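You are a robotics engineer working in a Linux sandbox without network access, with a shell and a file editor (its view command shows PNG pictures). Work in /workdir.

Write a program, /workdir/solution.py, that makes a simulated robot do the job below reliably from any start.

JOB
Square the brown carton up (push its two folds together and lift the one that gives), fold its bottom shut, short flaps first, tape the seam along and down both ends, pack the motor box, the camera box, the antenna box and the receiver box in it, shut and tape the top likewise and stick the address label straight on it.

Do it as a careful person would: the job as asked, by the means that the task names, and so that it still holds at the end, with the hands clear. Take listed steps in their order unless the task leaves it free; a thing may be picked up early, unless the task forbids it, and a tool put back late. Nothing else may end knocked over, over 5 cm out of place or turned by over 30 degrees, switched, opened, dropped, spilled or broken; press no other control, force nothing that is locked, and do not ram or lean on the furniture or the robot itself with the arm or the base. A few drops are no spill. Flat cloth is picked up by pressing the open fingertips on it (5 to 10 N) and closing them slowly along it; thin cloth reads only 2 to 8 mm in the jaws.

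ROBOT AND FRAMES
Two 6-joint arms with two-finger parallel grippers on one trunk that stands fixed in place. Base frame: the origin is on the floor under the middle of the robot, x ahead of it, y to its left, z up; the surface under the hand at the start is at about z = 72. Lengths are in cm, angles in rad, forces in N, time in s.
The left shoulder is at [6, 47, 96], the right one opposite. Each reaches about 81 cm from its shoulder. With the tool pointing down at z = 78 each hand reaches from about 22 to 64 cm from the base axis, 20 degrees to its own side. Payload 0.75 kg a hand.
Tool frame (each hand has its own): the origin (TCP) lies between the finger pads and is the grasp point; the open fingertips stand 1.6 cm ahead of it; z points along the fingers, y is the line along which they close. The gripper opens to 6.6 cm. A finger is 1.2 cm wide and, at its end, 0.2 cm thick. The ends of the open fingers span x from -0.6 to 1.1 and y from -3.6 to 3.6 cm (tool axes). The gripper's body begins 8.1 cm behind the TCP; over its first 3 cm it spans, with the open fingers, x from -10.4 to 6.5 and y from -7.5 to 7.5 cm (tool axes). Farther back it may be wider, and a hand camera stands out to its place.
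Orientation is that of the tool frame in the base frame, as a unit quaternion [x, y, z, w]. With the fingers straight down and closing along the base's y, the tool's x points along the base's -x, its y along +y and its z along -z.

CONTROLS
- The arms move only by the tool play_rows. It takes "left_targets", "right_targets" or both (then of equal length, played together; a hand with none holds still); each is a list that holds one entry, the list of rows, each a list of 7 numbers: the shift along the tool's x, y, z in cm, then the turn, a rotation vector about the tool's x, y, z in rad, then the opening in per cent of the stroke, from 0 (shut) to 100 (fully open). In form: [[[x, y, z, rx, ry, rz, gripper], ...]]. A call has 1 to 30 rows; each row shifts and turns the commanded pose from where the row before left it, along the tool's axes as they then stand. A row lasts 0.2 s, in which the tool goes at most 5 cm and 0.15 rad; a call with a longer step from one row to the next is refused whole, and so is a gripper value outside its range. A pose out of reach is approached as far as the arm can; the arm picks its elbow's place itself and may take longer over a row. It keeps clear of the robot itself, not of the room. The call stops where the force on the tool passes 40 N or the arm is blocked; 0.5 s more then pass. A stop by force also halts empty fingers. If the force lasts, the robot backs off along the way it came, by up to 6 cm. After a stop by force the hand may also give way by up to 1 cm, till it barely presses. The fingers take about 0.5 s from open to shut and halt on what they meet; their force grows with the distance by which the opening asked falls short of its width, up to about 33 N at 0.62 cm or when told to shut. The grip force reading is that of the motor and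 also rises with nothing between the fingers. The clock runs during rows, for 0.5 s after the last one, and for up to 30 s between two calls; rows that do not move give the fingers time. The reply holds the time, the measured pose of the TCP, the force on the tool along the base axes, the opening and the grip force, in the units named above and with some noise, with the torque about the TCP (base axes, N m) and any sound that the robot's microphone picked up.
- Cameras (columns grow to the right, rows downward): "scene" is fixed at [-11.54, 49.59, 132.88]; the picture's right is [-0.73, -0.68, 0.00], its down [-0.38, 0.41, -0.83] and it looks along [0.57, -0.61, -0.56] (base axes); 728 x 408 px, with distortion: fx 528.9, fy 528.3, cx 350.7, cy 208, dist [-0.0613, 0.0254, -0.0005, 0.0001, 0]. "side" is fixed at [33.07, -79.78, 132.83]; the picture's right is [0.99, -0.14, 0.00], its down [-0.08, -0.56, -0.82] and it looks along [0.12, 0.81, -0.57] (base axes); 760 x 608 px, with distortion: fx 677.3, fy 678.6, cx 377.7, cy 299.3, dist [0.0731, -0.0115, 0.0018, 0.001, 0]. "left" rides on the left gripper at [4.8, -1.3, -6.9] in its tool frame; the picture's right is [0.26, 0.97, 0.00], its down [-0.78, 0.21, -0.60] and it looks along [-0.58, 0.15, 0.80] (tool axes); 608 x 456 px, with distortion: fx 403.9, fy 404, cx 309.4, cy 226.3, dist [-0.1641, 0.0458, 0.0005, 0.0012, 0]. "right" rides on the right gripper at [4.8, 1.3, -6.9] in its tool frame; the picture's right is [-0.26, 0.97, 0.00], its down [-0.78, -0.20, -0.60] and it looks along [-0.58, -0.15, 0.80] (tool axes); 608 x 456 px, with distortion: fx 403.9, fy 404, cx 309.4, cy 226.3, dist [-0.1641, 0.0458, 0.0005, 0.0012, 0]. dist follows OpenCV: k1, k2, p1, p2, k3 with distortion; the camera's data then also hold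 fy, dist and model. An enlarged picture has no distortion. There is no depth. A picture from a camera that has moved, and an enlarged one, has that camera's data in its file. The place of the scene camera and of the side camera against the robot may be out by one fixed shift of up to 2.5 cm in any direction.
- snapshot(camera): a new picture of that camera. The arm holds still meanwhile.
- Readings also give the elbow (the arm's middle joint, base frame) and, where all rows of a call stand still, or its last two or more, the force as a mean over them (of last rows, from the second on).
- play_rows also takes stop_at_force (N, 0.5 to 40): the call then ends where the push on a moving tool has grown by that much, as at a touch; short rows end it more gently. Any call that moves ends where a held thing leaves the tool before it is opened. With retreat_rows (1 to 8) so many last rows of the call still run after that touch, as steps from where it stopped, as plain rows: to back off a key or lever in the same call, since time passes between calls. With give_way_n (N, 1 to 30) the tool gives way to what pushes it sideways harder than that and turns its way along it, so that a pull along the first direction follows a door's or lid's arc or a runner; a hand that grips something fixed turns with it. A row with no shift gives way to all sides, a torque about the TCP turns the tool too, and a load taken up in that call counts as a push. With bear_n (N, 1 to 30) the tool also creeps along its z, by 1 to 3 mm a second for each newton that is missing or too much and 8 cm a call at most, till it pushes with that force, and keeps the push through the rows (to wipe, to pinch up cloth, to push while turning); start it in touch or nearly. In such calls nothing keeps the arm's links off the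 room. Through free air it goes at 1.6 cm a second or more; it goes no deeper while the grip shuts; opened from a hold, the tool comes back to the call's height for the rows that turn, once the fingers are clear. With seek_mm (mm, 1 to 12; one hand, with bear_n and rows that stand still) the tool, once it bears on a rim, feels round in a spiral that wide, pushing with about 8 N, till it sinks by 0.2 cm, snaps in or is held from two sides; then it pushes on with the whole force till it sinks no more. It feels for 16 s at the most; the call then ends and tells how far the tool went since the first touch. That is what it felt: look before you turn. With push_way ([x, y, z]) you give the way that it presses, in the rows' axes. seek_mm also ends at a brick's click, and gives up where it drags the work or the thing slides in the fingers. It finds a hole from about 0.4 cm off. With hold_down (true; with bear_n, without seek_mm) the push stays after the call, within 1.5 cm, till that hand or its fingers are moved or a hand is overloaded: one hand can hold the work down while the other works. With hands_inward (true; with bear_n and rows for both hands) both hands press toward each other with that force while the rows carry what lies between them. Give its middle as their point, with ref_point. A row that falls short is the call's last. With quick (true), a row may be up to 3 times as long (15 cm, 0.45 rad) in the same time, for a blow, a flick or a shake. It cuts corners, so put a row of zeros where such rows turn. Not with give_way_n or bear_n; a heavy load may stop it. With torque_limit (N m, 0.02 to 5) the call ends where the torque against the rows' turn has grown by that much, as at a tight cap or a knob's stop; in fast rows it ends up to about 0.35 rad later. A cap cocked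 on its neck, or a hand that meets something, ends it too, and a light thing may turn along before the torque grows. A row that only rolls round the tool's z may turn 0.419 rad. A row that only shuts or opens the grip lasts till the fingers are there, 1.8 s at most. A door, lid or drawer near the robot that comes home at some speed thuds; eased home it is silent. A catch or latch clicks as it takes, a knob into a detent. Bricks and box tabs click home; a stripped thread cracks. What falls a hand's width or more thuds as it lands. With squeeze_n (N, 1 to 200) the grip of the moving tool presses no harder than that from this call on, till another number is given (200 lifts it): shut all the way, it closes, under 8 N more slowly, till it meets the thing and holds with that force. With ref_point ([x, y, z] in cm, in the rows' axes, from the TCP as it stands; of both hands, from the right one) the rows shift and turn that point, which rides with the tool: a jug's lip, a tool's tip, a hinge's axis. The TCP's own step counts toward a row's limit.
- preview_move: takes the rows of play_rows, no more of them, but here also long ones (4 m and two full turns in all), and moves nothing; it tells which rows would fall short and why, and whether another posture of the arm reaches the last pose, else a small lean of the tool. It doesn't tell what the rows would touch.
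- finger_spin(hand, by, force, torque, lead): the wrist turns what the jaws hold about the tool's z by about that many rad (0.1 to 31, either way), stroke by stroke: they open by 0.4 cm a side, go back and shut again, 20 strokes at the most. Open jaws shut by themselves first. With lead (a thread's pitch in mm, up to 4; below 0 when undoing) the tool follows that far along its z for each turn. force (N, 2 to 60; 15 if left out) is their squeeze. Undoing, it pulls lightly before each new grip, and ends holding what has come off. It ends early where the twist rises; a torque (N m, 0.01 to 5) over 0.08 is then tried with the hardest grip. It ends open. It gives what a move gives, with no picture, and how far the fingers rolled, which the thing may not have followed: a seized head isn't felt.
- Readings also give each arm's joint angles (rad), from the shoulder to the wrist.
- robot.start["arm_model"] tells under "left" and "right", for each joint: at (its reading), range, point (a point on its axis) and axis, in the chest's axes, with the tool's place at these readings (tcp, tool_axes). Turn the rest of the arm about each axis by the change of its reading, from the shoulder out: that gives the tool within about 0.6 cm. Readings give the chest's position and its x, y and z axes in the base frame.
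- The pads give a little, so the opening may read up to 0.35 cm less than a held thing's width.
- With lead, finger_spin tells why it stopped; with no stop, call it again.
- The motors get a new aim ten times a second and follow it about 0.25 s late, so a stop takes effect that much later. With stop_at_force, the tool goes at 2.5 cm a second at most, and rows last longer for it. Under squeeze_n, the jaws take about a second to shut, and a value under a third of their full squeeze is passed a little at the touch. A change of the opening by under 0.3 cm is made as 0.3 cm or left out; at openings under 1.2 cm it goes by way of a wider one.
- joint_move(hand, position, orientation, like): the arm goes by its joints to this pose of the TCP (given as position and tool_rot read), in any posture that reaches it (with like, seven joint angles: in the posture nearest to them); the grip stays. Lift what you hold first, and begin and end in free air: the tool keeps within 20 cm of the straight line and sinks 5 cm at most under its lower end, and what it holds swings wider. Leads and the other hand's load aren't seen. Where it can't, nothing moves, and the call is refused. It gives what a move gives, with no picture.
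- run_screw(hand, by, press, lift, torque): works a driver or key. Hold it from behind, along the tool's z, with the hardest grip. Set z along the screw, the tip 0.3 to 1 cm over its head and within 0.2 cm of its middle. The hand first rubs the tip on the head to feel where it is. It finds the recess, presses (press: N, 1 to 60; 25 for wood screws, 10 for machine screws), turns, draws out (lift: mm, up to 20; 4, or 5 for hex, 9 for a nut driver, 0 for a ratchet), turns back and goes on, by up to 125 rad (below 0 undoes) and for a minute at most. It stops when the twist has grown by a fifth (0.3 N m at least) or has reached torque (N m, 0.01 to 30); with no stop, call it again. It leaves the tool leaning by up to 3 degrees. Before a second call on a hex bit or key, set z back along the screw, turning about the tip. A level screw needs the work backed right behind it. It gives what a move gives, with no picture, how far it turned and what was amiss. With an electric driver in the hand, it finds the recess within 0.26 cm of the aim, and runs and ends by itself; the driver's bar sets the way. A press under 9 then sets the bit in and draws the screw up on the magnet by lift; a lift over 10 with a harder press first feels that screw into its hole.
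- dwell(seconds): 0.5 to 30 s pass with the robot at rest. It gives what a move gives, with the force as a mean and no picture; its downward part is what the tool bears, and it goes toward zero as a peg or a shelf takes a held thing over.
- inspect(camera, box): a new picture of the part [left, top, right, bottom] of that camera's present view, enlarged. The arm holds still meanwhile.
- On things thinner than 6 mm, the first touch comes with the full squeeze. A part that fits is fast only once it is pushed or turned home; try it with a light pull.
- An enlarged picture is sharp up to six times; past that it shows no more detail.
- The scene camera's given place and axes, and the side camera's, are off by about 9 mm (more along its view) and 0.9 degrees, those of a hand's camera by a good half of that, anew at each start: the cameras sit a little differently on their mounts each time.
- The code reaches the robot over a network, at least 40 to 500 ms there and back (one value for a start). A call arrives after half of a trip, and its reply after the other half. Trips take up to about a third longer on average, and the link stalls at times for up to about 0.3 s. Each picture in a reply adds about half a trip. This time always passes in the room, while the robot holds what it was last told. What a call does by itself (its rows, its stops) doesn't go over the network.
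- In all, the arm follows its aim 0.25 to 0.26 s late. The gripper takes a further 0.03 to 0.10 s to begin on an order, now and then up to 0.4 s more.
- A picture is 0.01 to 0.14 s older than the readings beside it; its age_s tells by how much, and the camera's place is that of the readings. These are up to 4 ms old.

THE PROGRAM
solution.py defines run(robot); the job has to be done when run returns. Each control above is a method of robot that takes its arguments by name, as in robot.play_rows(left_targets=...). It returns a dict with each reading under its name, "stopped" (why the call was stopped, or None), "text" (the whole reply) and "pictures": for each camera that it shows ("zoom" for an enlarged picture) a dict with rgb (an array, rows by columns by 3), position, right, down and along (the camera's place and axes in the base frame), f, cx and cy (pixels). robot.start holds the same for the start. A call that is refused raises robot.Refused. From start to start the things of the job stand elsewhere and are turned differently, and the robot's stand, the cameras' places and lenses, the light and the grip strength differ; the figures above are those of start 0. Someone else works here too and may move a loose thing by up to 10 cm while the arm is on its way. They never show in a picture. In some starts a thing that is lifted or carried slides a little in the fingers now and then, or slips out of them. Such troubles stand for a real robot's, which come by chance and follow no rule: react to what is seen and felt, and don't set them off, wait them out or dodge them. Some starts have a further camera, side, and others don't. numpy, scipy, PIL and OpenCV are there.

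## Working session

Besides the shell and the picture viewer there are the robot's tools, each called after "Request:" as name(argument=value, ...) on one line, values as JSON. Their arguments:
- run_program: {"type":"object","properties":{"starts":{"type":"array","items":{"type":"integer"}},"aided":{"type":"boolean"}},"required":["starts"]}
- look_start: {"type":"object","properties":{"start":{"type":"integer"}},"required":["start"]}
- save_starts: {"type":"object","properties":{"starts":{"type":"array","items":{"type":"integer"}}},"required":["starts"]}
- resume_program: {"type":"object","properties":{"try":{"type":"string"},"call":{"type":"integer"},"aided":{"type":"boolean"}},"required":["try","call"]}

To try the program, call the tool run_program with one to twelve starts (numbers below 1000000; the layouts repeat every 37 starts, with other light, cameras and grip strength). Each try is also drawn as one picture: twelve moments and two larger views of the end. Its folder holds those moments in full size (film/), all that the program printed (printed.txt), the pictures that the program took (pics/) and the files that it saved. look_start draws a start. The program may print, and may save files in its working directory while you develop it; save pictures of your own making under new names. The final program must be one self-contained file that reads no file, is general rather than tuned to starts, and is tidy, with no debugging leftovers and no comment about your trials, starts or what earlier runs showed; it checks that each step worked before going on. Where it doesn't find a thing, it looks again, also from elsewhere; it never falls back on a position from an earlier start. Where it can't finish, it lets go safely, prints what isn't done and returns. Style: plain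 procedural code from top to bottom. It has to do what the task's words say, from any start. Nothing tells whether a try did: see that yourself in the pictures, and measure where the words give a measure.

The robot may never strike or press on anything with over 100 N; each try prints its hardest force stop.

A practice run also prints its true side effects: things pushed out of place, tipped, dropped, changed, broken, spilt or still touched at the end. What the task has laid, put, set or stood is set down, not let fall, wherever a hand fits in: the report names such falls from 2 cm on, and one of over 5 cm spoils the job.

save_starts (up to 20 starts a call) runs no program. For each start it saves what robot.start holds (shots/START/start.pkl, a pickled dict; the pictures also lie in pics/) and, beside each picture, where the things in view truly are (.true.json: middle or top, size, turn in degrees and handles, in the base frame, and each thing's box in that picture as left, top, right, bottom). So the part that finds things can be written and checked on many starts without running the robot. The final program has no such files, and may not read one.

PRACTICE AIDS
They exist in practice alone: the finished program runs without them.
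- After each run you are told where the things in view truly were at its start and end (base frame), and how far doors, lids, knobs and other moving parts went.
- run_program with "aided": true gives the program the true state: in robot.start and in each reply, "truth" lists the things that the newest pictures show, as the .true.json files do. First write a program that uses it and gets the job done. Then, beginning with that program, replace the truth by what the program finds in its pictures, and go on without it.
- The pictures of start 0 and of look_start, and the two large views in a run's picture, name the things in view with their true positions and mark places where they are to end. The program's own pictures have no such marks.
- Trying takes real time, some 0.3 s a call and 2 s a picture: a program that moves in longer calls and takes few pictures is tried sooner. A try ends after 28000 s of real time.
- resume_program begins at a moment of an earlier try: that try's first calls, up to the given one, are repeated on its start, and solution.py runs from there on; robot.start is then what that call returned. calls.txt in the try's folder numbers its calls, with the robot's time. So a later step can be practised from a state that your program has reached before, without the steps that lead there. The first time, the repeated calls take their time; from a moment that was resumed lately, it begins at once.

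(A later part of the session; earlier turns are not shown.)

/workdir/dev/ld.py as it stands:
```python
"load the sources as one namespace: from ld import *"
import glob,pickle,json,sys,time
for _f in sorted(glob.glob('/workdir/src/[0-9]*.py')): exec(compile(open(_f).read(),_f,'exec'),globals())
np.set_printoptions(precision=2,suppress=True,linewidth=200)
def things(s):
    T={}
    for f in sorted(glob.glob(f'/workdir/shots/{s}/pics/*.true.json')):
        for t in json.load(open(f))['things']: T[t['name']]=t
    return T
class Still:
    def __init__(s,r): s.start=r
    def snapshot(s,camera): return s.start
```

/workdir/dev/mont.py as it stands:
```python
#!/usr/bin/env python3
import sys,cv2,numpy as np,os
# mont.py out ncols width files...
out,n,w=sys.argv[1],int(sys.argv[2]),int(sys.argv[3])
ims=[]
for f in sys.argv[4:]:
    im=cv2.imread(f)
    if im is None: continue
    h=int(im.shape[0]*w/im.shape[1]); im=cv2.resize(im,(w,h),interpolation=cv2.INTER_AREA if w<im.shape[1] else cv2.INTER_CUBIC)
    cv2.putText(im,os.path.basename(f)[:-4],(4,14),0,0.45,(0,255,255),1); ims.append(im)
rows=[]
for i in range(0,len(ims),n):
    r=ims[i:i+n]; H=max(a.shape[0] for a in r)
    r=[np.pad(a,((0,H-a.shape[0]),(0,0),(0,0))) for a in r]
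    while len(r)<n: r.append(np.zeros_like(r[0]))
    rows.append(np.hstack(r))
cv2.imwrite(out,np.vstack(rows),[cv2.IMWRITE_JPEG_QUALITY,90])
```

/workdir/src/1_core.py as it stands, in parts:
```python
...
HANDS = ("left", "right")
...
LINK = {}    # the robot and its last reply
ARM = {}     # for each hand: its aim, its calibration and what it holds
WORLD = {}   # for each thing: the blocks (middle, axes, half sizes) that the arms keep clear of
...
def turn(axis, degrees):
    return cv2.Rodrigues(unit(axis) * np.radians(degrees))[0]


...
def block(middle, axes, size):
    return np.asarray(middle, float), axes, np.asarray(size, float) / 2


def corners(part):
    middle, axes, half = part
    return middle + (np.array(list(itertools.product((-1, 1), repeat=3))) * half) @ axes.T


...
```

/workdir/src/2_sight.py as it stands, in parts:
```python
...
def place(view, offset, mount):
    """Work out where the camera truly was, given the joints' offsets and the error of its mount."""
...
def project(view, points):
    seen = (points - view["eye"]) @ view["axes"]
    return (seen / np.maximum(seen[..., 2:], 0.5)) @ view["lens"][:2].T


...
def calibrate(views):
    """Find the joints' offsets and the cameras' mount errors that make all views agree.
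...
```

Request:
run_program(starts=[4,8,9,16,21,25,26,32], aided=true)

```text
start 4: the program ran to its end; ended at 30 s after 24 calls; force stops 0; side effects: none; picture: runs/053_start4/film.png
truly, at the start (base frame, cm): brown carton middle [46.4, -12.7, 72.2], turned -101.0 degrees; motor box middle [39.7, 24.0, 74.0], turned 100.0 degrees; brown carton inside top [42.0, -11.8, 79.8], turned -101.0 degrees; camera box middle [63.7, 9.4, 73.8], turned 94.0 degrees; antenna box middle [54.6, 8.3, 73.4], turned -168.0 degrees; receiver box middle [42.2, 11.5, 73.2], turned 96.0 degrees; address label middle [59.5, 24.2, 79.5], turned -91.0 degrees; brown carton front bottom flap middle [37.7, -11.0, 72.2], turned to 0.0 degrees (shut 90.0, open 0.0); brown carton back bottom flap middle [34.8, -25.7, 73.1], turned to 0.0 degrees (shut 90.0, open 0.0); brown carton left bottom flap middle [38.7, -7.6, 72.8], turned to 0.0 degrees (shut 90.0, open 0.0); brown carton right bottom flap middle [34.5, -29.2, 72.4], turned to -0.0 degrees (shut 90.0, open 0.0); brown carton back wall middle [43.5, -27.4, 73.1], turned to 178.0 degrees (shut 90.0, open 0.0); brown carton left wall middle [47.1, -9.3, 72.8], turned to 2.0 degrees (shut 90.0, open 0.0); label feeder middle [63.3, 24.1, 75.7], turned -91.0 degrees; brown carton right wall middle [42.8, -30.9, 72.4], turned to 2.0 degrees (shut 90.0, open 0.0); brown carton left top flap middle [55.4, -10.9, 72.8], turned to 0.0 degrees (shut 90.0, open 0.0)
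truly, at the end (base frame, cm): brown carton middle [46.4, -12.7, 72.2], turned -101.0 degrees; motor box middle [39.7, 24.0, 74.0], turned 100.0 degrees; brown carton inside top [42.0, -11.8, 79.8], turned -101.0 degrees; camera box middle [63.7, 9.4, 73.8], turned 94.0 degrees; antenna box middle [54.6, 8.3, 73.4], turned -168.0 degrees; receiver box middle [42.2, 11.5, 73.2], turned 96.0 degrees; address label middle [59.5, 24.2, 79.5], turned -91.0 degrees; brown carton left wall middle [47.1, -9.3, 72.8], turned to 2.0 degrees (shut 90.0, open 0.0); brown carton left top flap middle [55.4, -10.9, 72.8], turned to 0.0 degrees (shut 90.0, open 0.0); brown carton left bottom flap middle [38.7, -7.6, 72.8], turned to 0.0 degrees (shut 90.0, open 0.0); brown carton front top flap middle [55.1, -14.4, 72.2], turned to 0.0 degrees (shut 90.0, open 0.0); brown carton front bottom flap middle [37.7, -11.0, 72.2], turned to 0.0 degrees (shut 90.0, open 0.0); brown carton back wall middle [43.5, -27.4, 73.1], turned to 178.0 degrees (shut 90.0, open 0.0); brown carton back top flap middle [52.2, -29.1, 73.1], turned to 0.0 degrees (shut 90.0, open 0.0); brown carton back bottom flap middle [34.8, -25.7, 73.1], turned to 0.0 degrees (shut 90.0, open 0.0); brown carton right wall middle [42.8, -30.9, 72.4], turned to 2.0 degrees (shut 90.0, open 0.0)
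truly, parts that move: brown carton front bottom flap turns from 90 (shut) to 0 (open) degrees: 0 at the start, 0 to 0 on the way, 0 at the end; brown carton back bottom flap turns from 90 (shut) to 0 (open) degrees: 0 at the start, 0 to 0 on the way, 0 at the end; brown carton left bottom flap turns from 90 (shut) to 0 (open) degrees: 0 at the start, 0 to 0 on the way, 0 at the end; brown carton right bottom flap turns from 90 (shut) to 0 (open) degrees: -0 at the start, -0 to -0 on the way, -0 at the end; brown carton back wall turns from 90 (shut) to 0 (open) degrees: 178 at the start, 178 to 178 on the way, 178 at the end; brown carton left wall turns from 90 (shut) to 0 (open) degrees: 2 at the start, 2 to 2 on the way, 2 at the end; brown carton right wall turns from 90 (shut) to 0 (open) degrees: 2 at the start, 2 to 2 on the way, 2 at the end; brown carton left top flap turns from 90 (shut) to 0 (open) degrees: 0 at the start, 0 to 0 on the way, 0 at the end
CHECKPOINT survey call 24 t=29.7 real=24
END t 29.7 calls 24 real 24

start 8: the program ran to its end; ended at 30 s after 24 calls; force stops 0; side effects: none; picture: runs/053_start8/film.png
truly, at the start (base frame, cm): brown carton middle [47.7, -22.1, 72.2], turned -74.0 degrees; motor box middle [38.9, 16.5, 74.0], turned -135.0 degrees; brown carton inside top [43.4, -23.3, 79.8], turned -74.0 degrees; camera box middle [31.6, 5.7, 73.8], turned 177.0 degrees; antenna box middle [41.6, 6.0, 73.4], turned 28.0 degrees; receiver box middle [39.6, -3.4, 73.2], turned 149.0 degrees; address label middle [61.7, 8.8, 79.5], turned -66.0 degrees; brown carton left bottom flap middle [38.5, -21.0, 72.8], turned to 0.0 degrees (shut 90.0, open 0.0); brown carton front bottom flap middle [39.1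, -24.5, 72.2], turned to 0.0 degrees (shut 90.0, open 0.0); brown carton left wall middle [46.7, -18.7, 72.8], turned to 2.0 degrees (shut 90.0, open 0.0); brown carton back bottom flap middle [43.3, -38.9, 73.1], turned to 0.0 degrees (shut 90.0, open 0.0); brown carton left top flap middle [54.8, -16.3, 72.8], turned to 0.0 degrees (shut 90.0, open 0.0); brown carton front top flap middle [56.2, -19.6, 72.2], turned to 0.0 degrees (shut 90.0, open 0.0); brown carton back wall middle [51.8, -36.5, 73.1], turned to 178.0 degrees (shut 90.0, open 0.0); brown carton right bottom flap middle [44.7, -42.2, 72.4], turned to -0.0 degrees (shut 90.0, open 0.0); brown carton right wall middle [52.8, -39.8, 72.4], turned to 2.0 degrees (shut 90.0, open 0.0)
truly, at the end (base frame, cm): brown carton middle [47.7, -22.1, 72.2], turned -74.0 degrees; motor box middle [38.9, 16.5, 74.0], turned -135.0 degrees; brown carton inside top [43.4, -23.3, 79.8], turned -74.0 degrees; camera box middle [31.6, 5.7, 73.8], turned 177.0 degrees; antenna box middle [41.6, 6.0, 73.4], turned 28.0 degrees; receiver box middle [39.6, -3.4, 73.2], turned 149.0 degrees; address label middle [61.7, 8.8, 79.5], turned -66.0 degrees; brown carton left wall middle [46.7, -18.7, 72.8], turned to 2.0 degrees (shut 90.0, open 0.0); brown carton left top flap middle [54.8, -16.3, 72.8], turned to 0.0 degrees (shut 90.0, open 0.0); brown carton left bottom flap middle [38.5, -21.0, 72.8], turned to 0.0 degrees (shut 90.0, open 0.0); brown carton front top flap middle [56.2, -19.6, 72.2], turned to 0.0 degrees (shut 90.0, open 0.0); brown carton front bottom flap middle [39.1, -24.5, 72.2], turned to 0.0 degrees (shut 90.0, open 0.0); brown carton back wall middle [51.8, -36.5, 73.1], turned to 178.0 degrees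 (shut 90.0, open 0.0); label feeder middle [65.2, 10.3, 75.7], turned -66.0 degrees; brown carton back top flap middle [60.4, -34.0, 73.1], turned to 0.0 degrees (shut 90.0, open 0.0); brown carton back bottom flap middle [43.3, -38.9, 73.1], turned to 0.0 degrees (shut 90.0, open 0.0)
truly, parts that move: brown carton left bottom flap turns from 90 (shut) to 0 (open) degrees: 0 at the start, 0 to 0 on the way, 0 at the end; brown carton front bottom flap turns from 90 (shut) to 0 (open) degrees: 0 at the start, 0 to 0 on the way, 0 at the end; brown carton left wall turns from 90 (shut) to 0 (open) degrees: 2 at the start, 2 to 2 on the way, 2 at the end; brown carton back bottom flap turns from 90 (shut) to 0 (open) degrees: 0 at the start, 0 to 0 on the way, 0 at the end; brown carton left top flap turns from 90 (shut) to 0 (open) degrees: 0 at the start, 0 to 0 on the way, 0 at the end; brown carton front top flap turns from 90 (shut) to 0 (open) degrees: 0 at the start, 0 to 0 on the way, 0 at the end; brown carton back wall turns from 90 (shut) to 0 (open) degrees: 178 at the start, 178 to 178 on the way, 178 at the end; brown carton right bottom flap turns from 90 (shut) to 0 (open) degrees: -0 at the start, -0 to -0 on the way, -0 at the end
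CHECKPOINT survey call 24 t=29.6 real=30
END t 29.6 calls 24 real 30

start 9: the program ran to its end; ended at 28 s after 24 calls; force stops 0; side effects: none; picture: runs/053_start9/film.png
truly, at the start (base frame, cm): brown carton middle [34.1, -11.4, 72.2], turned -73.0 degrees; motor box middle [30.7, 24.1, 74.0], turned 43.0 degrees; brown carton inside top [29.8, -12.7, 79.8], turned -73.0 degrees; camera box middle [50.5, 6.1, 73.8], turned -89.0 degrees; antenna box middle [29.5, 13.4, 73.4], turned -95.0 degrees; receiver box middle [37.3, 12.8, 73.2], turned -108.0 degrees; address label middle [56.6, 19.2, 79.5], turned -91.0 degrees; brown carton front top flap middle [42.6, -8.9, 72.2], turned to 0.0 degrees (shut 90.0, open 0.0); brown carton left wall middle [33.1, -8.0, 72.8], turned to 2.0 degrees (shut 90.0, open 0.0); brown carton left top flap middle [41.3, -5.6, 72.8], turned to 0.0 degrees (shut 90.0, open 0.0); brown carton back wall middle [38.4, -25.8, 73.1], turned to 178.0 degrees (shut 90.0, open 0.0); brown carton back top flap middle [46.9, -23.2, 73.1], turned to 0.0 degrees (shut 90.0, open 0.0); brown carton front bottom flap middle [25.6, -13.9, 72.2], turned to 0.0 degrees (shut 90.0, open 0.0); brown carton right wall middle [39.4, -29.1, 72.4], turned to 2.0 degrees (shut 90.0, open 0.0); brown carton left bottom flap middle [25.0, -10.4, 72.8], turned to 0.0 degrees (shut 90.0, open 0.0); brown carton right top flap middle [47.5, -26.7, 72.4], turned to -0.0 degrees (shut 90.0, open 0.0)
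truly, at the end (base frame, cm): brown carton middle [34.1, -11.4, 72.2], turned -73.0 degrees; motor box middle [30.7, 24.1, 74.0], turned 43.0 degrees; brown carton inside top [29.8, -12.7, 79.8], turned -73.0 degrees; camera box middle [50.5, 6.1, 73.8], turned -89.0 degrees; antenna box middle [29.5, 13.4, 73.4], turned -95.0 degrees; receiver box middle [37.3, 12.8, 73.2], turned -108.0 degrees; address label middle [56.6, 19.2, 79.5], turned -91.0 degrees; brown carton front top flap middle [42.6, -8.9, 72.2], turned to 0.0 degrees (shut 90.0, open 0.0); brown carton left top flap middle [41.3, -5.6, 72.8], turned to 0.0 degrees (shut 90.0, open 0.0); brown carton back top flap middle [46.9, -23.2, 73.1], turned to 0.0 degrees (shut 90.0, open 0.0); carton leaflet middle [73.0, -12.4, 85.3], turned -79.0 degrees; brown carton left wall middle [33.1, -8.0, 72.8], turned to 2.0 degrees (shut 90.0, open 0.0); brown carton right top flap middle [47.5, -26.7, 72.4], turned to -0.0 degrees (shut 90.0, open 0.0); brown carton back wall middle [38.4, -25.8, 73.1], turned to 178.0 degrees (shut 90.0, open 0.0); brown carton right wall middle [39.4, -29.1, 72.4], turned to 2.0 degrees (shut 90.0, open 0.0); brown carton left bottom flap middle [25.0, -10.4, 72.8], turned to 0.0 degrees (shut 90.0, open 0.0)
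truly, parts that move: brown carton front top flap turns from 90 (shut) to 0 (open) degrees: 0 at the start, 0 to 0 on the way, 0 at the end; brown carton left wall turns from 90 (shut) to 0 (open) degrees: 2 at the start, 2 to 2 on the way, 2 at the end; brown carton left top flap turns from 90 (shut) to 0 (open) degrees: 0 at the start, 0 to 0 on the way, 0 at the end; brown carton back wall turns from 90 (shut) to 0 (open) degrees: 178 at the start, 178 to 178 on the way, 178 at the end; brown carton back top flap turns from 90 (shut) to 0 (open) degrees: 0 at the start, 0 to 0 on the way, 0 at the end; brown carton front bottom flap turns from 90 (shut) to 0 (open) degrees: 0 at the start, 0 to 0 on the way, 0 at the end; brown carton right wall turns from 90 (shut) to 0 (open) degrees: 2 at the start, 2 to 2 on the way, 2 at the end; brown carton left bottom flap turns from 90 (shut) to 0 (open) degrees: 0 at the start, 0 to 0 on the way, 0 at the end
CHECKPOINT survey call 24 t=27.9 real=27
END t 27.9 calls 24 real 27

start 16: the program ran to its end; ended at 32 s after 24 calls; force stops 0; side effects: none; picture: runs/053_start16/film.png
truly, at the start (base frame, cm): brown carton middle [43.8, -24.2, 72.2], turned -79.0 degrees; motor box middle [37.4, 1.5, 74.0], turned -75.0 degrees; brown carton inside top [39.4, -25.1, 79.8], turned -79.0 degrees; camera box middle [53.7, 7.8, 73.8], turned -105.0 degrees; antenna box middle [61.2, -8.7, 73.4], turned -129.0 degrees; receiver box middle [48.0, -2.7, 73.2], turned 61.0 degrees; address label middle [61.9, 6.7, 79.5], turned -86.0 degrees; brown carton front bottom flap middle [35.1, -26.0, 72.2], turned to 0.0 degrees (shut 90.0, open 0.0); brown carton left bottom flap middle [34.8, -22.4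, 72.8], turned to 0.0 degrees (shut 90.0, open 0.0); brown carton left wall middle [43.1, -20.8, 72.8], turned to 2.0 degrees (shut 90.0, open 0.0); brown carton back bottom flap middle [38.0, -40.7, 73.1], turned to 0.0 degrees (shut 90.0, open 0.0); brown carton back wall middle [46.7, -38.9, 73.1], turned to 178.0 degrees (shut 90.0, open 0.0); brown carton right bottom flap middle [39.1, -44.0, 72.4], turned to -0.0 degrees (shut 90.0, open 0.0); brown carton right wall middle [47.4, -42.4, 72.4], turned to 2.0 degrees (shut 90.0, open 0.0); brown carton front top flap middle [52.5, -22.4, 72.2], turned to 0.0 degrees (shut 90.0, open 0.0); brown carton left top flap middle [51.4, -19.1, 72.8], turned to 0.0 degrees (shut 90.0, open 0.0)
truly, at the end (base frame, cm): brown carton middle [43.8, -24.2, 72.2], turned -79.0 degrees; motor box middle [37.4, 1.5, 74.0], turned -75.0 degrees; brown carton inside top [39.4, -25.1, 79.8], turned -79.0 degrees; camera box middle [53.7, 7.8, 73.8], turned -105.0 degrees; antenna box middle [61.2, -8.7, 73.4], turned -129.0 degrees; receiver box middle [48.0, -2.7, 73.2], turned 61.0 degrees; address label middle [61.9, 6.7, 79.5], turned -86.0 degrees; brown carton left top flap middle [51.4, -19.1, 72.8], turned to 0.0 degrees (shut 90.0, open 0.0); brown carton left wall middle [43.1, -20.8, 72.8], turned to 2.0 degrees (shut 90.0, open 0.0); brown carton front top flap middle [52.5, -22.4, 72.2], turned to 0.0 degrees (shut 90.0, open 0.0); brown carton left bottom flap middle [34.8, -22.4, 72.8], turned to 0.0 degrees (shut 90.0, open 0.0); brown carton front bottom flap middle [35.1, -26.0, 72.2], turned to 0.0 degrees (shut 90.0, open 0.0); label feeder middle [65.6, 6.9, 75.7], turned -86.0 degrees; brown carton back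 top flap middle [55.5, -37.1, 73.1], turned to 0.0 degrees (shut 90.0, open 0.0); brown carton back wall middle [46.7, -38.9, 73.1], turned to 178.0 degrees (shut 90.0, open 0.0); brown carton back bottom flap middle [38.0, -40.7, 73.1], turned to 0.0 degrees (shut 90.0, open 0.0)
truly, parts that move: brown carton front bottom flap turns from 90 (shut) to 0 (open) degrees: 0 at the start, 0 to 0 on the way, 0 at the end; brown carton left bottom flap turns from 90 (shut) to 0 (open) degrees: 0 at the start, 0 to 0 on the way, 0 at the end; brown carton left wall turns from 90 (shut) to 0 (open) degrees: 2 at the start, 2 to 2 on the way, 2 at the end; brown carton back bottom flap turns from 90 (shut) to 0 (open) degrees: 0 at the start, 0 to 0 on the way, 0 at the end; brown carton back wall turns from 90 (shut) to 0 (open) degrees: 178 at the start, 178 to 178 on the way, 178 at the end; brown carton right bottom flap turns from 90 (shut) to 0 (open) degrees: -0 at the start, -0 to -0 on the way, -0 at the end; brown carton right wall turns from 90 (shut) to 0 (open) degrees: 2 at the start, 2 to 2 on the way, 2 at the end; brown carton front top flap turns from 90 (shut) to 0 (open) degrees: 0 at the start, 0 to 0 on the way, 0 at the end
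CHECKPOINT survey call 24 t=31.7 real=25
END t 31.7 calls 24 real 25

start 21: the program ran to its end; ended at 28 s after 24 calls; force stops 0; side effects: none; picture: runs/053_start21/film.png
truly, at the start (base frame, cm): brown carton middle [38.9, -20.4, 72.2], turned -91.0 degrees; motor box middle [49.1, 8.8, 74.0], turned -63.0 degrees; brown carton inside top [34.5, -20.3, 79.8], turned -91.0 degrees; camera box middle [33.3, 1.4, 73.8], turned -22.0 degrees; antenna box middle [49.3, -2.2, 73.4], turned 86.0 degrees; receiver box middle [41.0, -2.5, 73.2], turned -82.0 degrees; address label middle [57.7, 4.6, 79.5], turned -74.0 degrees; brown carton back top flap middle [47.6, -35.5, 73.1], turned to 0.0 degrees (shut 90.0, open 0.0); brown carton back wall middle [38.7, -35.4, 73.1], turned to 178.0 degrees (shut 90.0, open 0.0); brown carton right top flap middle [47.2, -39.0, 72.4], turned to -0.0 degrees (shut 90.0, open 0.0); brown carton front top flap middle [47.8, -20.5, 72.2], turned to 0.0 degrees (shut 90.0, open 0.0); brown carton right wall middle [38.7, -38.9, 72.4], turned to 2.0 degrees (shut 90.0, open 0.0); brown carton left top flap middle [47.5, -17.0, 72.8], turned to 0.0 degrees (shut 90.0, open 0.0); brown carton left wall middle [39.0, -16.9, 72.8], turned to 2.0 degrees (shut 90.0, open 0.0); brown carton back bottom flap middle [29.8, -35.2, 73.1], turned to 0.0 degrees (shut 90.0, open 0.0); brown carton right bottom flap middle [30.2, -38.7, 72.4], turned to -0.0 degrees (shut 90.0, open 0.0)
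truly, at the end (base frame, cm): brown carton middle [38.9, -20.4, 72.2], turned -91.0 degrees; motor box middle [49.1, 8.8, 74.0], turned -63.0 degrees; brown carton inside top [34.5, -20.3, 79.8], turned -91.0 degrees; camera box middle [33.3, 1.4, 73.8], turned -22.0 degrees; antenna box middle [49.3, -2.2, 73.4], turned 86.0 degrees; receiver box middle [41.0, -2.5, 73.2], turned -82.0 degrees; address label middle [57.7, 4.6, 79.5], turned -74.0 degrees; brown carton left top flap middle [47.5, -17.0, 72.8], turned to 0.0 degrees (shut 90.0, open 0.0); brown carton left wall middle [39.0, -16.9, 72.8], turned to 2.0 degrees (shut 90.0, open 0.0); brown carton front top flap middle [47.8, -20.5, 72.2], turned to 0.0 degrees (shut 90.0, open 0.0); brown carton left bottom flap middle [30.5, -16.7, 72.8], turned to 0.0 degrees (shut 90.0, open 0.0); label feeder middle [61.4, 5.6, 75.7], turned -74.0 degrees; brown carton front bottom flap middle [30.0, -20.2, 72.2], turned to 0.0 degrees (shut 90.0, open 0.0); carton leaflet middle [71.6, -30.0, 85.3], turned -97.0 degrees; brown carton back top flap middle [47.6, -35.5, 73.1], turned to 0.0 degrees (shut 90.0, open 0.0); brown carton back wall middle [38.7, -35.4, 73.1], turned to 178.0 degrees (shut 90.0, open 0.0)
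truly, parts that move: brown carton back top flap turns from 90 (shut) to 0 (open) degrees: 0 at the start, 0 to 0 on the way, 0 at the end; brown carton back wall turns from 90 (shut) to 0 (open) degrees: 178 at the start, 178 to 178 on the way, 178 at the end; brown carton right top flap turns from 90 (shut) to 0 (open) degrees: -0 at the start, -0 to -0 on the way, -0 at the end; brown carton front top flap turns from 90 (shut) to 0 (open) degrees: 0 at the start, 0 to 0 on the way, 0 at the end; brown carton right wall turns from 90 (shut) to 0 (open) degrees: 2 at the start, 2 to 2 on the way, 2 at the end; brown carton left top flap turns from 90 (shut) to 0 (open) degrees: 0 at the start, 0 to 0 on the way, 0 at the end; brown carton left wall turns from 90 (shut) to 0 (open) degrees: 2 at the start, 2 to 2 on the way, 2 at the end; brown carton back bottom flap turns from 90 (shut) to 0 (open) degrees: 0 at the start, 0 to 0 on the way, 0 at the end
CHECKPOINT survey call 24 t=28.2 real=24
END t 28.2 calls 24 real 24

start 25: the program ran to its end; ended at 33 s after 24 calls; force stops 0; side effects: none; picture: runs/053_start25/film.png
truly, at the start (base frame, cm): brown carton middle [50.4, -17.5, 72.2], turned -131.0 degrees; motor box middle [32.6, 16.4, 74.0], turned 100.0 degrees; brown carton inside top [47.1, -14.6, 79.8], turned -131.0 degrees; camera box middle [34.1, 3.1, 73.8], turned 0.0 degrees; antenna box middle [46.6, 7.2, 73.4], turned -36.0 degrees; receiver box middle [31.8, -6.1, 73.2], turned -50.0 degrees; address label middle [57.1, 7.4, 79.5], turned -91.0 degrees; brown carton back bottom flap middle [33.9, -22.9, 73.1], turned to 0.0 degrees (shut 90.0, open 0.0); brown carton right bottom flap middle [31.8, -25.8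, 72.4], turned to -0.0 degrees (shut 90.0, open 0.0); brown carton back wall middle [40.5, -28.8, 73.1], turned to 178.0 degrees (shut 90.0, open 0.0); brown carton right wall middle [38.2, -31.4, 72.4], turned to 2.0 degrees (shut 90.0, open 0.0); brown carton front bottom flap middle [43.8, -11.6, 72.2], turned to 0.0 degrees (shut 90.0, open 0.0); brown carton left bottom flap middle [46.4, -9.3, 72.8], turned to 0.0 degrees (shut 90.0, open 0.0); brown carton back top flap middle [47.2, -34.6, 73.1], turned to 0.0 degrees (shut 90.0, open 0.0); brown carton left wall middle [52.8, -14.9, 72.8], turned to 2.0 degrees (shut 90.0, open 0.0); brown carton right top flap middle [44.6, -37.0, 72.4], turned to -0.0 degrees (shut 90.0, open 0.0)
truly, at the end (base frame, cm): brown carton middle [50.4, -17.5, 72.2], turned -131.0 degrees; motor box middle [32.6, 16.4, 74.0], turned 100.0 degrees; brown carton inside top [47.1, -14.6, 79.8], turned -131.0 degrees; camera box middle [34.1, 3.1, 73.8], turned 0.0 degrees; antenna box middle [46.6, 7.2, 73.4], turned -36.0 degrees; receiver box middle [31.8, -6.1, 73.2], turned -50.0 degrees; address label middle [57.1, 7.4, 79.5], turned -91.0 degrees; brown carton left bottom flap middle [46.4, -9.3, 72.8], turned to 0.0 degrees (shut 90.0, open 0.0); brown carton left wall middle [52.8, -14.9, 72.8], turned to 2.0 degrees (shut 90.0, open 0.0); brown carton front bottom flap middle [43.8, -11.6, 72.2], turned to 0.0 degrees (shut 90.0, open 0.0); brown carton left top flap middle [59.1, -20.5, 72.8], turned to 0.0 degrees (shut 90.0, open 0.0); brown carton front top flap middle [57.1, -23.4, 72.2], turned to 0.0 degrees (shut 90.0, open 0.0); brown carton back bottom flap middle [33.9, -22.9, 73.1], turned to 0.0 degrees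 (shut 90.0, open 0.0); brown carton back wall middle [40.5, -28.8, 73.1], turned to 178.0 degrees (shut 90.0, open 0.0); label feeder middle [60.9, 7.3, 75.7], turned -91.0 degrees; brown carton right bottom flap middle [31.8, -25.8, 72.4], turned to -0.0 degrees (shut 90.0, open 0.0)
truly, parts that move: brown carton back bottom flap turns from 90 (shut) to 0 (open) degrees: 0 at the start, 0 to 0 on the way, 0 at the end; brown carton right bottom flap turns from 90 (shut) to 0 (open) degrees: -0 at the start, -0 to -0 on the way, -0 at the end; brown carton back wall turns from 90 (shut) to 0 (open) degrees: 178 at the start, 178 to 178 on the way, 178 at the end; brown carton right wall turns from 90 (shut) to 0 (open) degrees: 2 at the start, 2 to 2 on the way, 2 at the end; brown carton front bottom flap turns from 90 (shut) to 0 (open) degrees: 0 at the start, 0 to 0 on the way, 0 at the end; brown carton left bottom flap turns from 90 (shut) to 0 (open) degrees: 0 at the start, 0 to 0 on the way, 0 at the end; brown carton back top flap turns from 90 (shut) to 0 (open) degrees: 0 at the start, 0 to 0 on the way, 0 at the end; brown carton left wall turns from 90 (shut) to 0 (open) degrees: 2 at the start, 2 to 2 on the way, 2 at the end
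CHECKPOINT survey call 24 t=32.7 real=29
END t 32.7 calls 24 real 29

start 26: the program ran to its end; ended at 32 s after 24 calls; force stops 0; side effects: none; picture: runs/053_start26/film.png
truly, at the start (base frame, cm): brown carton middle [48.0, -17.0, 72.2], turned -96.0 degrees; motor box middle [34.0, 14.2, 74.0], turned 84.0 degrees; brown carton inside top [43.6, -16.5, 79.8], turned -96.0 degrees; camera box middle [33.6, 5.9, 73.8], turned -122.0 degrees; antenna box middle [41.4, 14.4, 73.4], turned -93.0 degrees; receiver box middle [45.7, 5.7, 73.2], turned 0.0 degrees; address label middle [52.9, 13.3, 79.5], turned -89.0 degrees; brown carton left bottom flap middle [39.9, -12.6, 72.8], turned to 0.0 degrees (shut 90.0, open 0.0); brown carton front bottom flap middle [39.2, -16.1, 72.2], turned to 0.0 degrees (shut 90.0, open 0.0); brown carton left wall middle [48.4, -13.5, 72.8], turned to 2.0 degrees (shut 90.0, open 0.0); brown carton back bottom flap middle [37.7, -31.0, 73.1], turned to 0.0 degrees (shut 90.0, open 0.0); brown carton back wall middle [46.6, -31.9, 73.1], turned to 178.0 degrees (shut 90.0, open 0.0); brown carton right bottom flap middle [37.8, -34.6, 72.4], turned to -0.0 degrees (shut 90.0, open 0.0); brown carton left top flap middle [56.8, -14.3, 72.8], turned to 0.0 degrees (shut 90.0, open 0.0); brown carton right wall middle [46.2, -35.4, 72.4], turned to 2.0 degrees (shut 90.0, open 0.0); brown carton front top flap middle [56.9, -17.8, 72.2], turned to 0.0 degrees (shut 90.0, open 0.0)
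truly, at the end (base frame, cm): brown carton middle [48.0, -17.0, 72.2], turned -96.0 degrees; motor box middle [34.0, 14.2, 74.0], turned 84.0 degrees; brown carton inside top [43.6, -16.5, 79.8], turned -96.0 degrees; camera box middle [33.6, 5.9, 73.8], turned -122.0 degrees; antenna box middle [41.4, 14.4, 73.4], turned -93.0 degrees; receiver box middle [45.7, 5.7, 73.2], turned 0.0 degrees; address label middle [52.9, 13.3, 79.5], turned -89.0 degrees; brown carton left wall middle [48.4, -13.5, 72.8], turned to 2.0 degrees (shut 90.0, open 0.0); brown carton left bottom flap middle [39.9, -12.6, 72.8], turned to 0.0 degrees (shut 90.0, open 0.0); brown carton left top flap middle [56.8, -14.3, 72.8], turned to 0.0 degrees (shut 90.0, open 0.0); brown carton front bottom flap middle [39.2, -16.1, 72.2], turned to 0.0 degrees (shut 90.0, open 0.0); brown carton front top flap middle [56.9, -17.8, 72.2], turned to 0.0 degrees (shut 90.0, open 0.0); brown carton back wall middle [46.6, -31.9, 73.1], turned to 178.0 degrees (shut 90.0, open 0.0); label feeder middle [56.7, 13.4, 75.7], turned -89.0 degrees; brown carton back bottom flap middle [37.7, -31.0, 73.1], turned to 0.0 degrees (shut 90.0, open 0.0); brown carton back top flap middle [55.4, -32.7, 73.1], turned to 0.0 degrees (shut 90.0, open 0.0)
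truly, parts that move: brown carton left bottom flap turns from 90 (shut) to 0 (open) degrees: 0 at the start, 0 to 0 on the way, 0 at the end; brown carton front bottom flap turns from 90 (shut) to 0 (open) degrees: 0 at the start, 0 to 0 on the way, 0 at the end; brown carton left wall turns from 90 (shut) to 0 (open) degrees: 2 at the start, 2 to 2 on the way, 2 at the end; brown carton back bottom flap turns from 90 (shut) to 0 (open) degrees: 0 at the start, 0 to 0 on the way, 0 at the end; brown carton back wall turns from 90 (shut) to 0 (open) degrees: 178 at the start, 178 to 178 on the way, 178 at the end; brown carton right bottom flap turns from 90 (shut) to 0 (open) degrees: -0 at the start, -0 to -0 on the way, -0 at the end; brown carton left top flap turns from 90 (shut) to 0 (open) degrees: 0 at the start, 0 to 0 on the way, 0 at the end; brown carton right wall turns from 90 (shut) to 0 (open) degrees: 2 at the start, 2 to 2 on the way, 2 at the end
CHECKPOINT survey call 24 t=30.9 real=28
END t 30.9 calls 24 real 28

start 32: the program ran to its end; ended at 35 s after 24 calls; force stops 0; side effects: none; picture: runs/053_start32/film.png
truly, at the start (base frame, cm): brown carton middle [44.8, -23.0, 72.2], turned -56.0 degrees; motor box middle [31.5, 18.0, 74.0], turned -165.0 degrees; brown carton inside top [41.1, -25.5, 79.8], turned -56.0 degrees; camera box middle [46.2, 0.7, 73.8], turned -65.0 degrees; antenna box middle [45.5, 16.8, 73.4], turned -25.0 degrees; receiver box middle [36.0, -0.9, 73.2], turned -157.0 degrees; address label middle [61.3, 9.5, 79.5], turned -62.0 degrees; brown carton back bottom flap middle [45.9, -40.4, 73.1], turned to 0.0 degrees (shut 90.0, open 0.0); brown carton back wall middle [53.2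, -35.4, 73.1], turned to 178.0 degrees (shut 90.0, open 0.0); brown carton right bottom flap middle [48.2, -43.1, 72.4], turned to -0.0 degrees (shut 90.0, open 0.0); brown carton right wall middle [55.2, -38.3, 72.4], turned to 2.0 degrees (shut 90.0, open 0.0); brown carton front bottom flap middle [37.4, -28.0, 72.2], turned to 0.0 degrees (shut 90.0, open 0.0); brown carton back top flap middle [60.6, -30.4, 73.1], turned to 0.0 degrees (shut 90.0, open 0.0); brown carton right top flap middle [62.2, -33.5, 72.4], turned to -0.0 degrees (shut 90.0, open 0.0); brown carton left bottom flap middle [35.8, -24.9, 72.8], turned to 0.0 degrees (shut 90.0, open 0.0); brown carton left wall middle [42.8, -20.1, 72.8], turned to 2.0 degrees (shut 90.0, open 0.0)
truly, at the end (base frame, cm): brown carton middle [44.8, -23.0, 72.2], turned -56.0 degrees; motor box middle [31.5, 18.0, 74.0], turned -165.0 degrees; brown carton inside top [41.1, -25.5, 79.8], turned -56.0 degrees; camera box middle [46.2, 0.7, 73.8], turned -65.0 degrees; antenna box middle [45.5, 16.8, 73.4], turned -25.0 degrees; receiver box middle [36.0, -0.9, 73.2], turned -157.0 degrees; address label middle [61.3, 9.5, 79.5], turned -62.0 degrees; brown carton left top flap middle [49.8, -15.3, 72.8], turned to 0.0 degrees (shut 90.0, open 0.0); brown carton left wall middle [42.8, -20.1, 72.8], turned to 2.0 degrees (shut 90.0, open 0.0); brown carton front top flap middle [52.1, -18.0, 72.2], turned to 0.0 degrees (shut 90.0, open 0.0); brown carton left bottom flap middle [35.8, -24.9, 72.8], turned to 0.0 degrees (shut 90.0, open 0.0); brown carton front bottom flap middle [37.4, -28.0, 72.2], turned to 0.0 degrees (shut 90.0, open 0.0); brown carton back top flap middle [60.6, -30.4, 73.1], turned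 to 0.0 degrees (shut 90.0, open 0.0); brown carton back wall middle [53.2, -35.4, 73.1], turned to 178.0 degrees (shut 90.0, open 0.0); label feeder middle [64.6, 11.3, 75.7], turned -62.0 degrees; brown carton right top flap middle [62.2, -33.5, 72.4], turned to -0.0 degrees (shut 90.0, open 0.0)
truly, parts that move: brown carton back bottom flap turns from 90 (shut) to 0 (open) degrees: 0 at the start, 0 to 0 on the way, 0 at the end; brown carton back wall turns from 90 (shut) to 0 (open) degrees: 178 at the start, 178 to 178 on the way, 178 at the end; brown carton right bottom flap turns from 90 (shut) to 0 (open) degrees: -0 at the start, -0 to -0 on the way, -0 at the end; brown carton right wall turns from 90 (shut) to 0 (open) degrees: 2 at the start, 2 to 2 on the way, 2 at the end; brown carton front bottom flap turns from 90 (shut) to 0 (open) degrees: 0 at the start, 0 to 0 on the way, 0 at the end; brown carton back top flap turns from 90 (shut) to 0 (open) degrees: 0 at the start, 0 to 0 on the way, 0 at the end; brown carton right top flap turns from 90 (shut) to 0 (open) degrees: -0 at the start, -0 to -0 on the way, -0 at the end; brown carton left bottom flap turns from 90 (shut) to 0 (open) degrees: 0 at the start, 0 to 0 on the way, 0 at the end
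CHECKPOINT survey call 24 t=33.9 real=27
END t 33.9 calls 24 real 27
```

```bash
cd /workdir; python3 dev/mont.py v/a.jpg 4 480 runs/052_start0/pics/*_left.png runs/052_start0/pics/*_right.png; ls runs/052_start0/pics | head -20
```

```text
000_left.json
000_left.png
000_right.json
000_right.png
000_scene.json
000_scene.png
000_side.json
000_side.png
001_scene.json
001_scene.png
003_left.json
003_left.png
004_right.json
004_right.png
007_left.json
007_left.png
008_right.json
008_right.png
010_left.json
010_left.png
```

View /workdir/v/a.jpg

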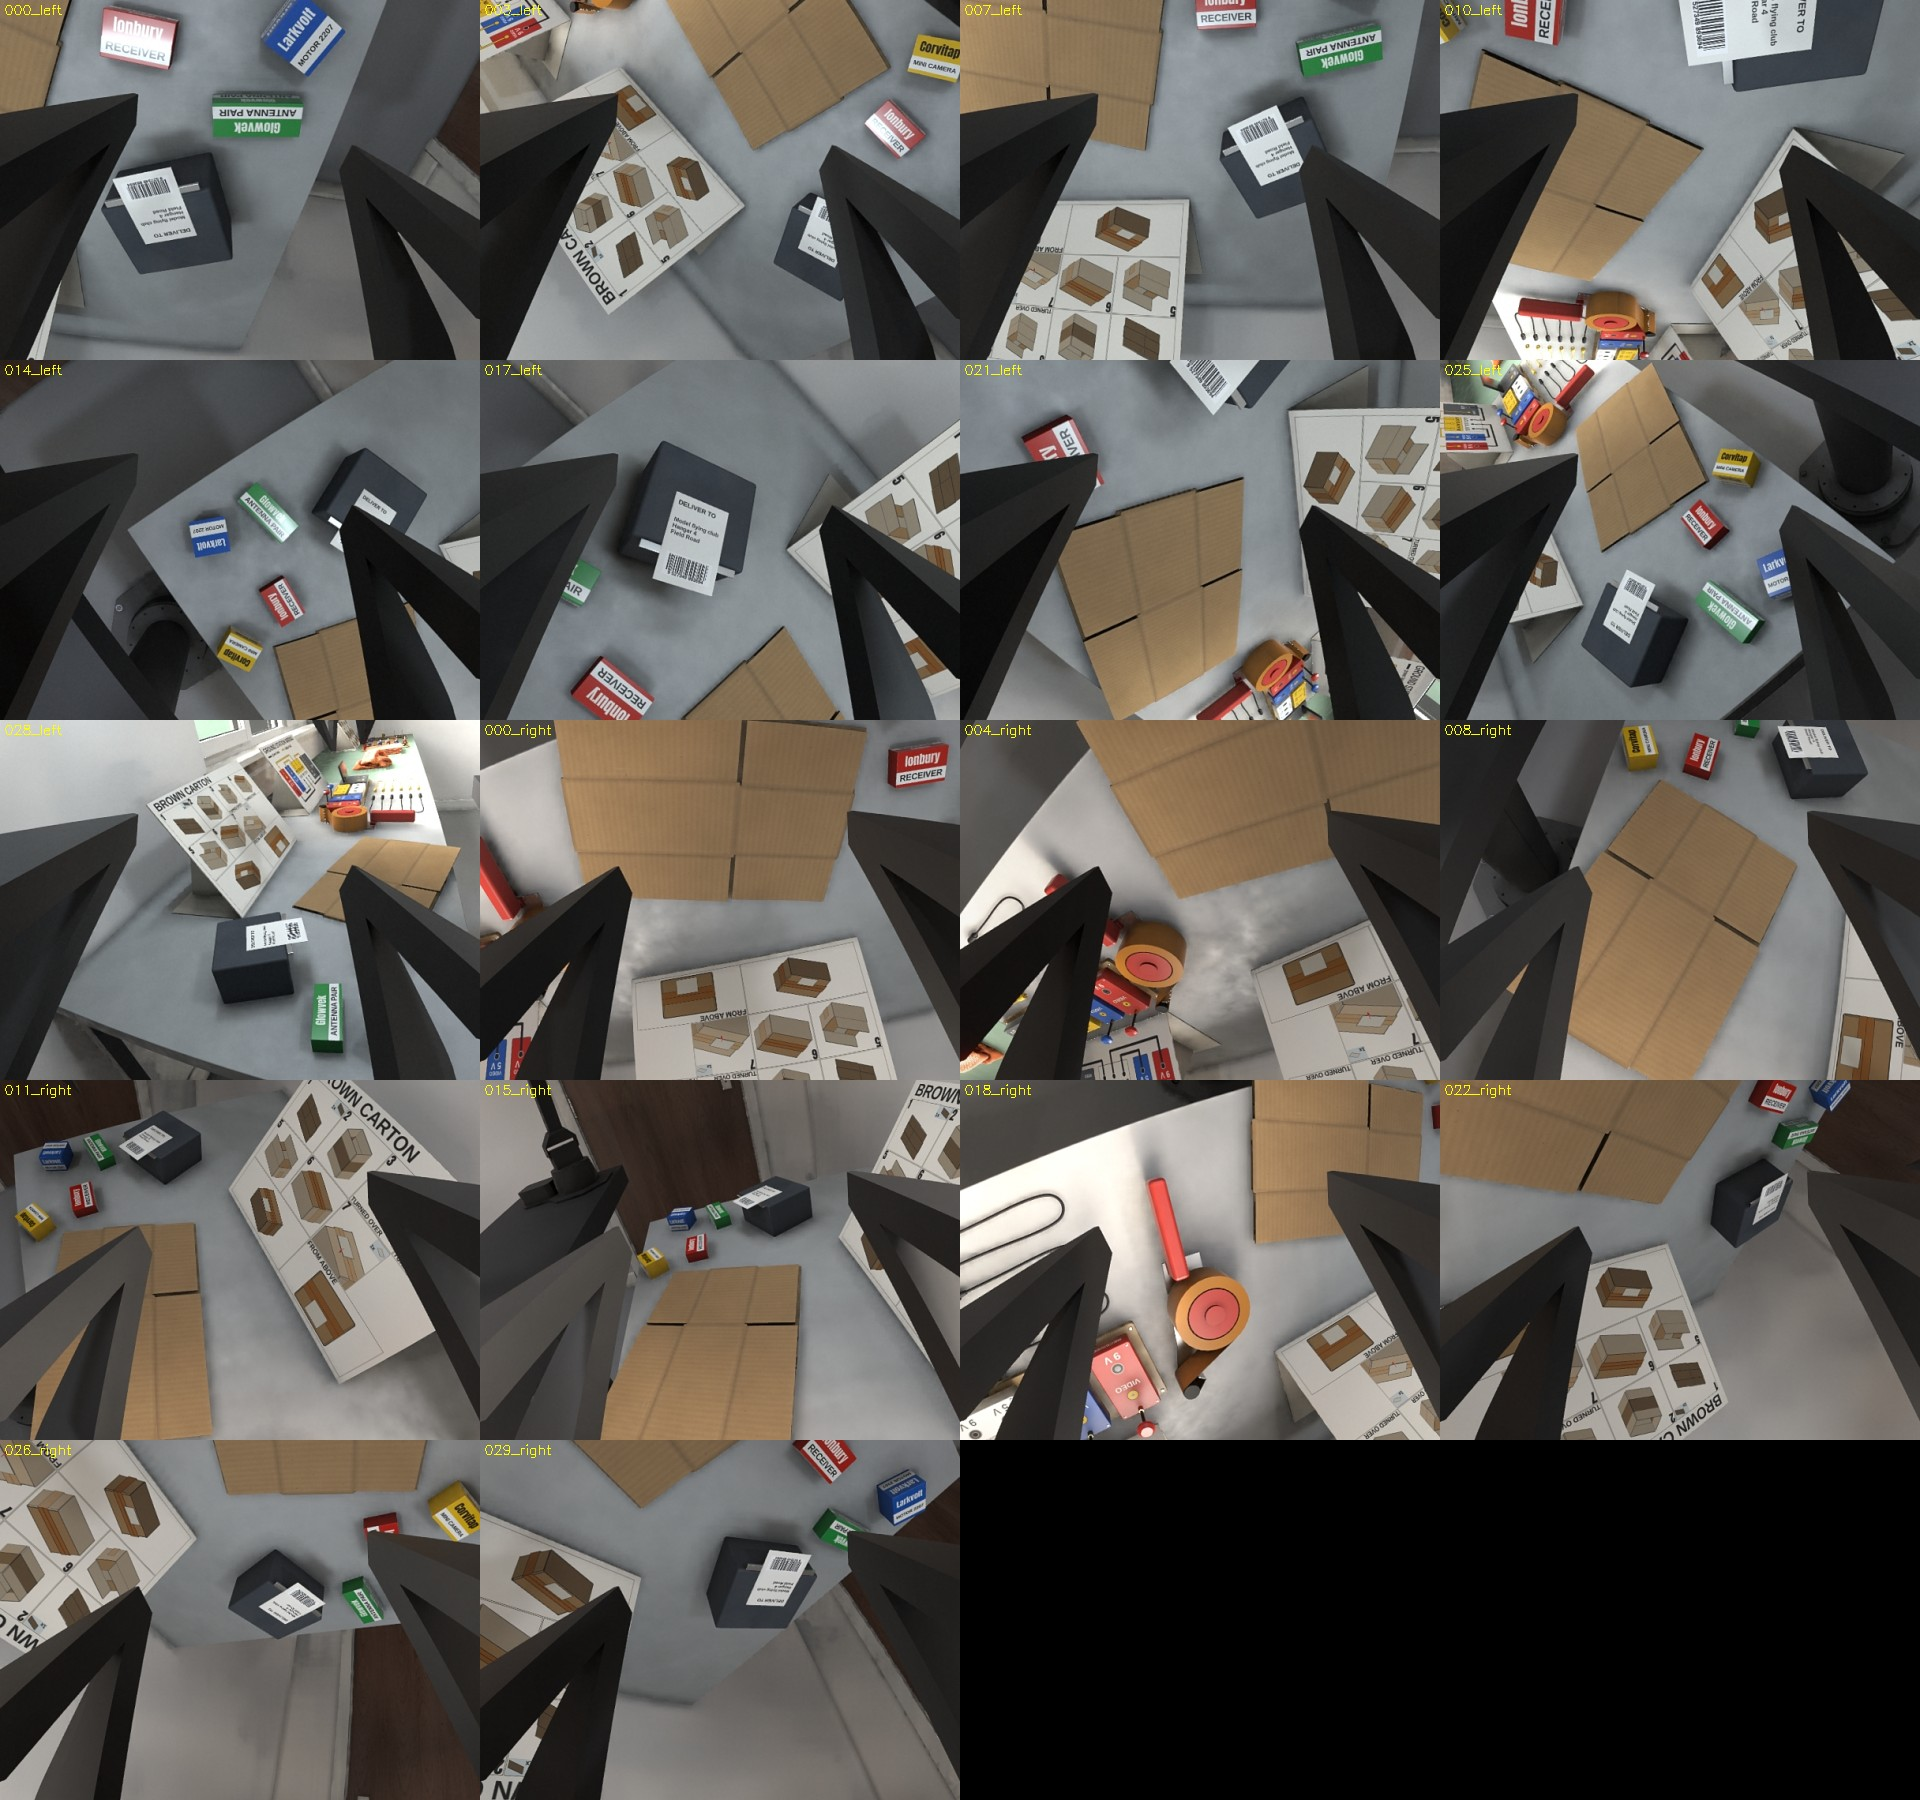

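```bash
cd /workdir; cat > dev/vw.py <<'E'
from ld import *
import os
def load(f):
    d=pickle.load(open(f,'rb')); d['rgb']=cv2.imdecode(d['jpg'],1); d['hidden']=np.unpackbits(d['hid']).reshape(456,608)>0; return d
def start_of(run): return int(run.rstrip('/').split('start')[-1])
def surveyed(run,redo=False):
    run='/workdir/runs/'+run; V=[load(f) for f in sorted(glob.glob(run+'/view_*.pkl'))][:16]
    c=pickle.load(open(run+'/ck_survey.pkl','rb')); ARM.update(c['ARM']); LINK['reply']=c['reply']; WORLD.clear()
    if redo or not os.path.exists(run+'/cal.pkl'):
        P=calibrate(V); pickle.dump((P,{h:(ARM[h]['offset'],ARM[h]['mount']) for h in HANDS}),open(run+'/cal.pkl','wb'))
    P,cal=pickle.load(open(run+'/cal.pkl','rb'))
    for h in HANDS: ARM[h]['offset'],ARM[h]['mount']=cal[h]
    for v in V: place(v,*cal[v['hand']])
    T=dict(c['T']); T.update({k:v for k,v in things(start_of(run)%37).items() if k not in T})
    return V,P,T
def tblock(t): return block(t['centre'],turn(Z,t['yaw']),t['size'])
def outline(im,v,pts,col=(0,255,0)):
    if ((pts-v['eye'])@v['axes'][:,2]).min()<1: return
    cv2.polylines(im,[cv2.convexHull(np.round(project(v,pts)*8).astype(np.int32))],True,col,1,cv2.LINE_AA,3)
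def sheet(ims,n,w=480,f='/workdir/v/a.jpg'):
    ims=[cv2.resize(i,(w,int(w*ims[0].shape[0]/ims[0].shape[1])),interpolation=cv2.INTER_AREA) for i in ims]; ims+=[ims[0]*0]*(-len(ims)%n)
    cv2.imwrite(f,np.vstack([np.hstack(ims[i:i+n]) for i in range(0,len(ims),n)])[...,::-1],[cv2.IMWRITE_JPEG_QUALITY,90])
RUNS=[os.path.basename(os.path.dirname(f)) for f in sorted(glob.glob('/workdir/runs/*/ck_survey.pkl'))]
E
cd dev; cat > t1.py <<'E'
from vw import *
ims=[]
for r in RUNS:
    t=time.time(); V,P,T=surveyed(r)
    print(r,None if P is None else len(P),'%.0fs'%(time.time()-t),*[np.r_[np.degrees(ARM[h]['offset']),ARM[h]['mount'][:3],np.degrees(ARM[h]['mount'][3:])].round(1) for h in HANDS],[n for n in T if 'brown' not in n and 'box' not in n])
    for v in (V[6],V[9],V[15]):
        im=v['rgb'].copy()
        for n,t in T.items():
            if 'box' in n or n in('address label','label feeder','red tape gun','carton leaflet'): outline(im,v,corners(tblock(t)))
        im[v['hidden']]//=2; ims.append(im)
sheet(ims[:12],3,608)
E
python3 t1.py
```

```text
052_start0 2372 16s [-0.6 -0.2  0.2 -0.5  2.6 -0.9  0.  -0.   0.1  0.1  0.3  0.5] [ 0.4 -0.3  0.6  1.4 -2.  -0.6 -0.3 -0.4  0.4  0.6 -0.2  0. ] ['address label', 'label feeder', 'red tape gun', 'power lead']
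053_start16 2706 14s [-0.4 -0.1  0.3  1.9 -1.   0.5  0.4 -0.4 -0.3 -0.1 -0.3  0.3] [-0.4  0.1  0.1  0.1  0.6  0.3 -0.7 -0.3  0.2  0.3 -0.2 -0.1] ['address label', 'label feeder', 'red tape gun']
053_start21 2693 10s [ 0.6  0.1  0.1 -2.9  0.6 -2.5  0.3 -0.7 -0.5 -0.3 -0.2 -0. ] [ 0.  -0.  -0.6  0.8  1.2 -0.5  0.4  0.4 -1.1 -0.6 -0.1 -0. ] ['address label', 'label feeder', 'carton leaflet', 'red tape gun']
053_start25 3319 19s [ 1.4  0.1  0.1 -3.1 -1.7  1.  -0.2  0.3  0.4  0.2  0.2  0.1] [-1.3 -0.2 -0.   2.8  0.6 -2.2 -0.  -0.1  0.1  0.3  0.6  0.4] ['address label', 'label feeder', 'carton leaflet', 'red tape gun', 'power lead']
053_start26 2248 16s [-1.1 -0.2 -0.2  2.5 -1.  -0.6 -0.2 -0.3 -0.1 -0.1  0.5  0.3] [ 0.4 -0.  -0.1 -0.8 -2.3 -3.4  0.3  0.2 -0.4 -0.1 -0.3 -0.5] ['address label', 'label feeder', 'red tape gun', 'power lead']
053_start32 2715 12s [ 0.6  0.2 -0.4 -0.8  1.3  3.1  0.2  0.1  0.7  0.  -0.1 -0.2] [ 0.7 -0.3  0.6 -2.3  0.7 -0.8  0.1 -0.2  0.6  0.1  0.4  0.2] ['address label', 'label feeder', 'red tape gun', 'power lead']
053_start4 3261 14s [ 0.3  0.1 -0.2 -1.9  1.5 -0.6 -0.2  0.5  0.2  0.5 -0.   0.3] [ 0.9  0.1 -0.3 -1.4  0.   1.4  0.7  0.6 -0.8  0.   0.2  0.2] ['address label', 'label feeder', 'red tape gun', 'power lead']
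053_start8 2412 15s [ 0.1 -0.3  0.3  1.4 -1.3 -1.   0.5  0.1  0.  -0.4 -0.3 -0.2] [-1.9 -0.2  0.1  3.1  2.4  3.8 -0.2  0.1  0.   0.1  0.1  0. ] ['address label', 'label feeder', 'red tape gun', 'power lead']
053_start9 2925 13s [-0.1  0.1  0.5 -0.2  0.9  0.5  0.  -0.1 -0.2 -0.  -0.1 -0. ] [-0.6 -0.3  0.7  1.8  0.5 -0.5  0.5 -0.2 -0.5 -0.1  0.1  0. ] ['address label', 'label feeder', 'carton leaflet', 'red tape gun', 'power lead']
```

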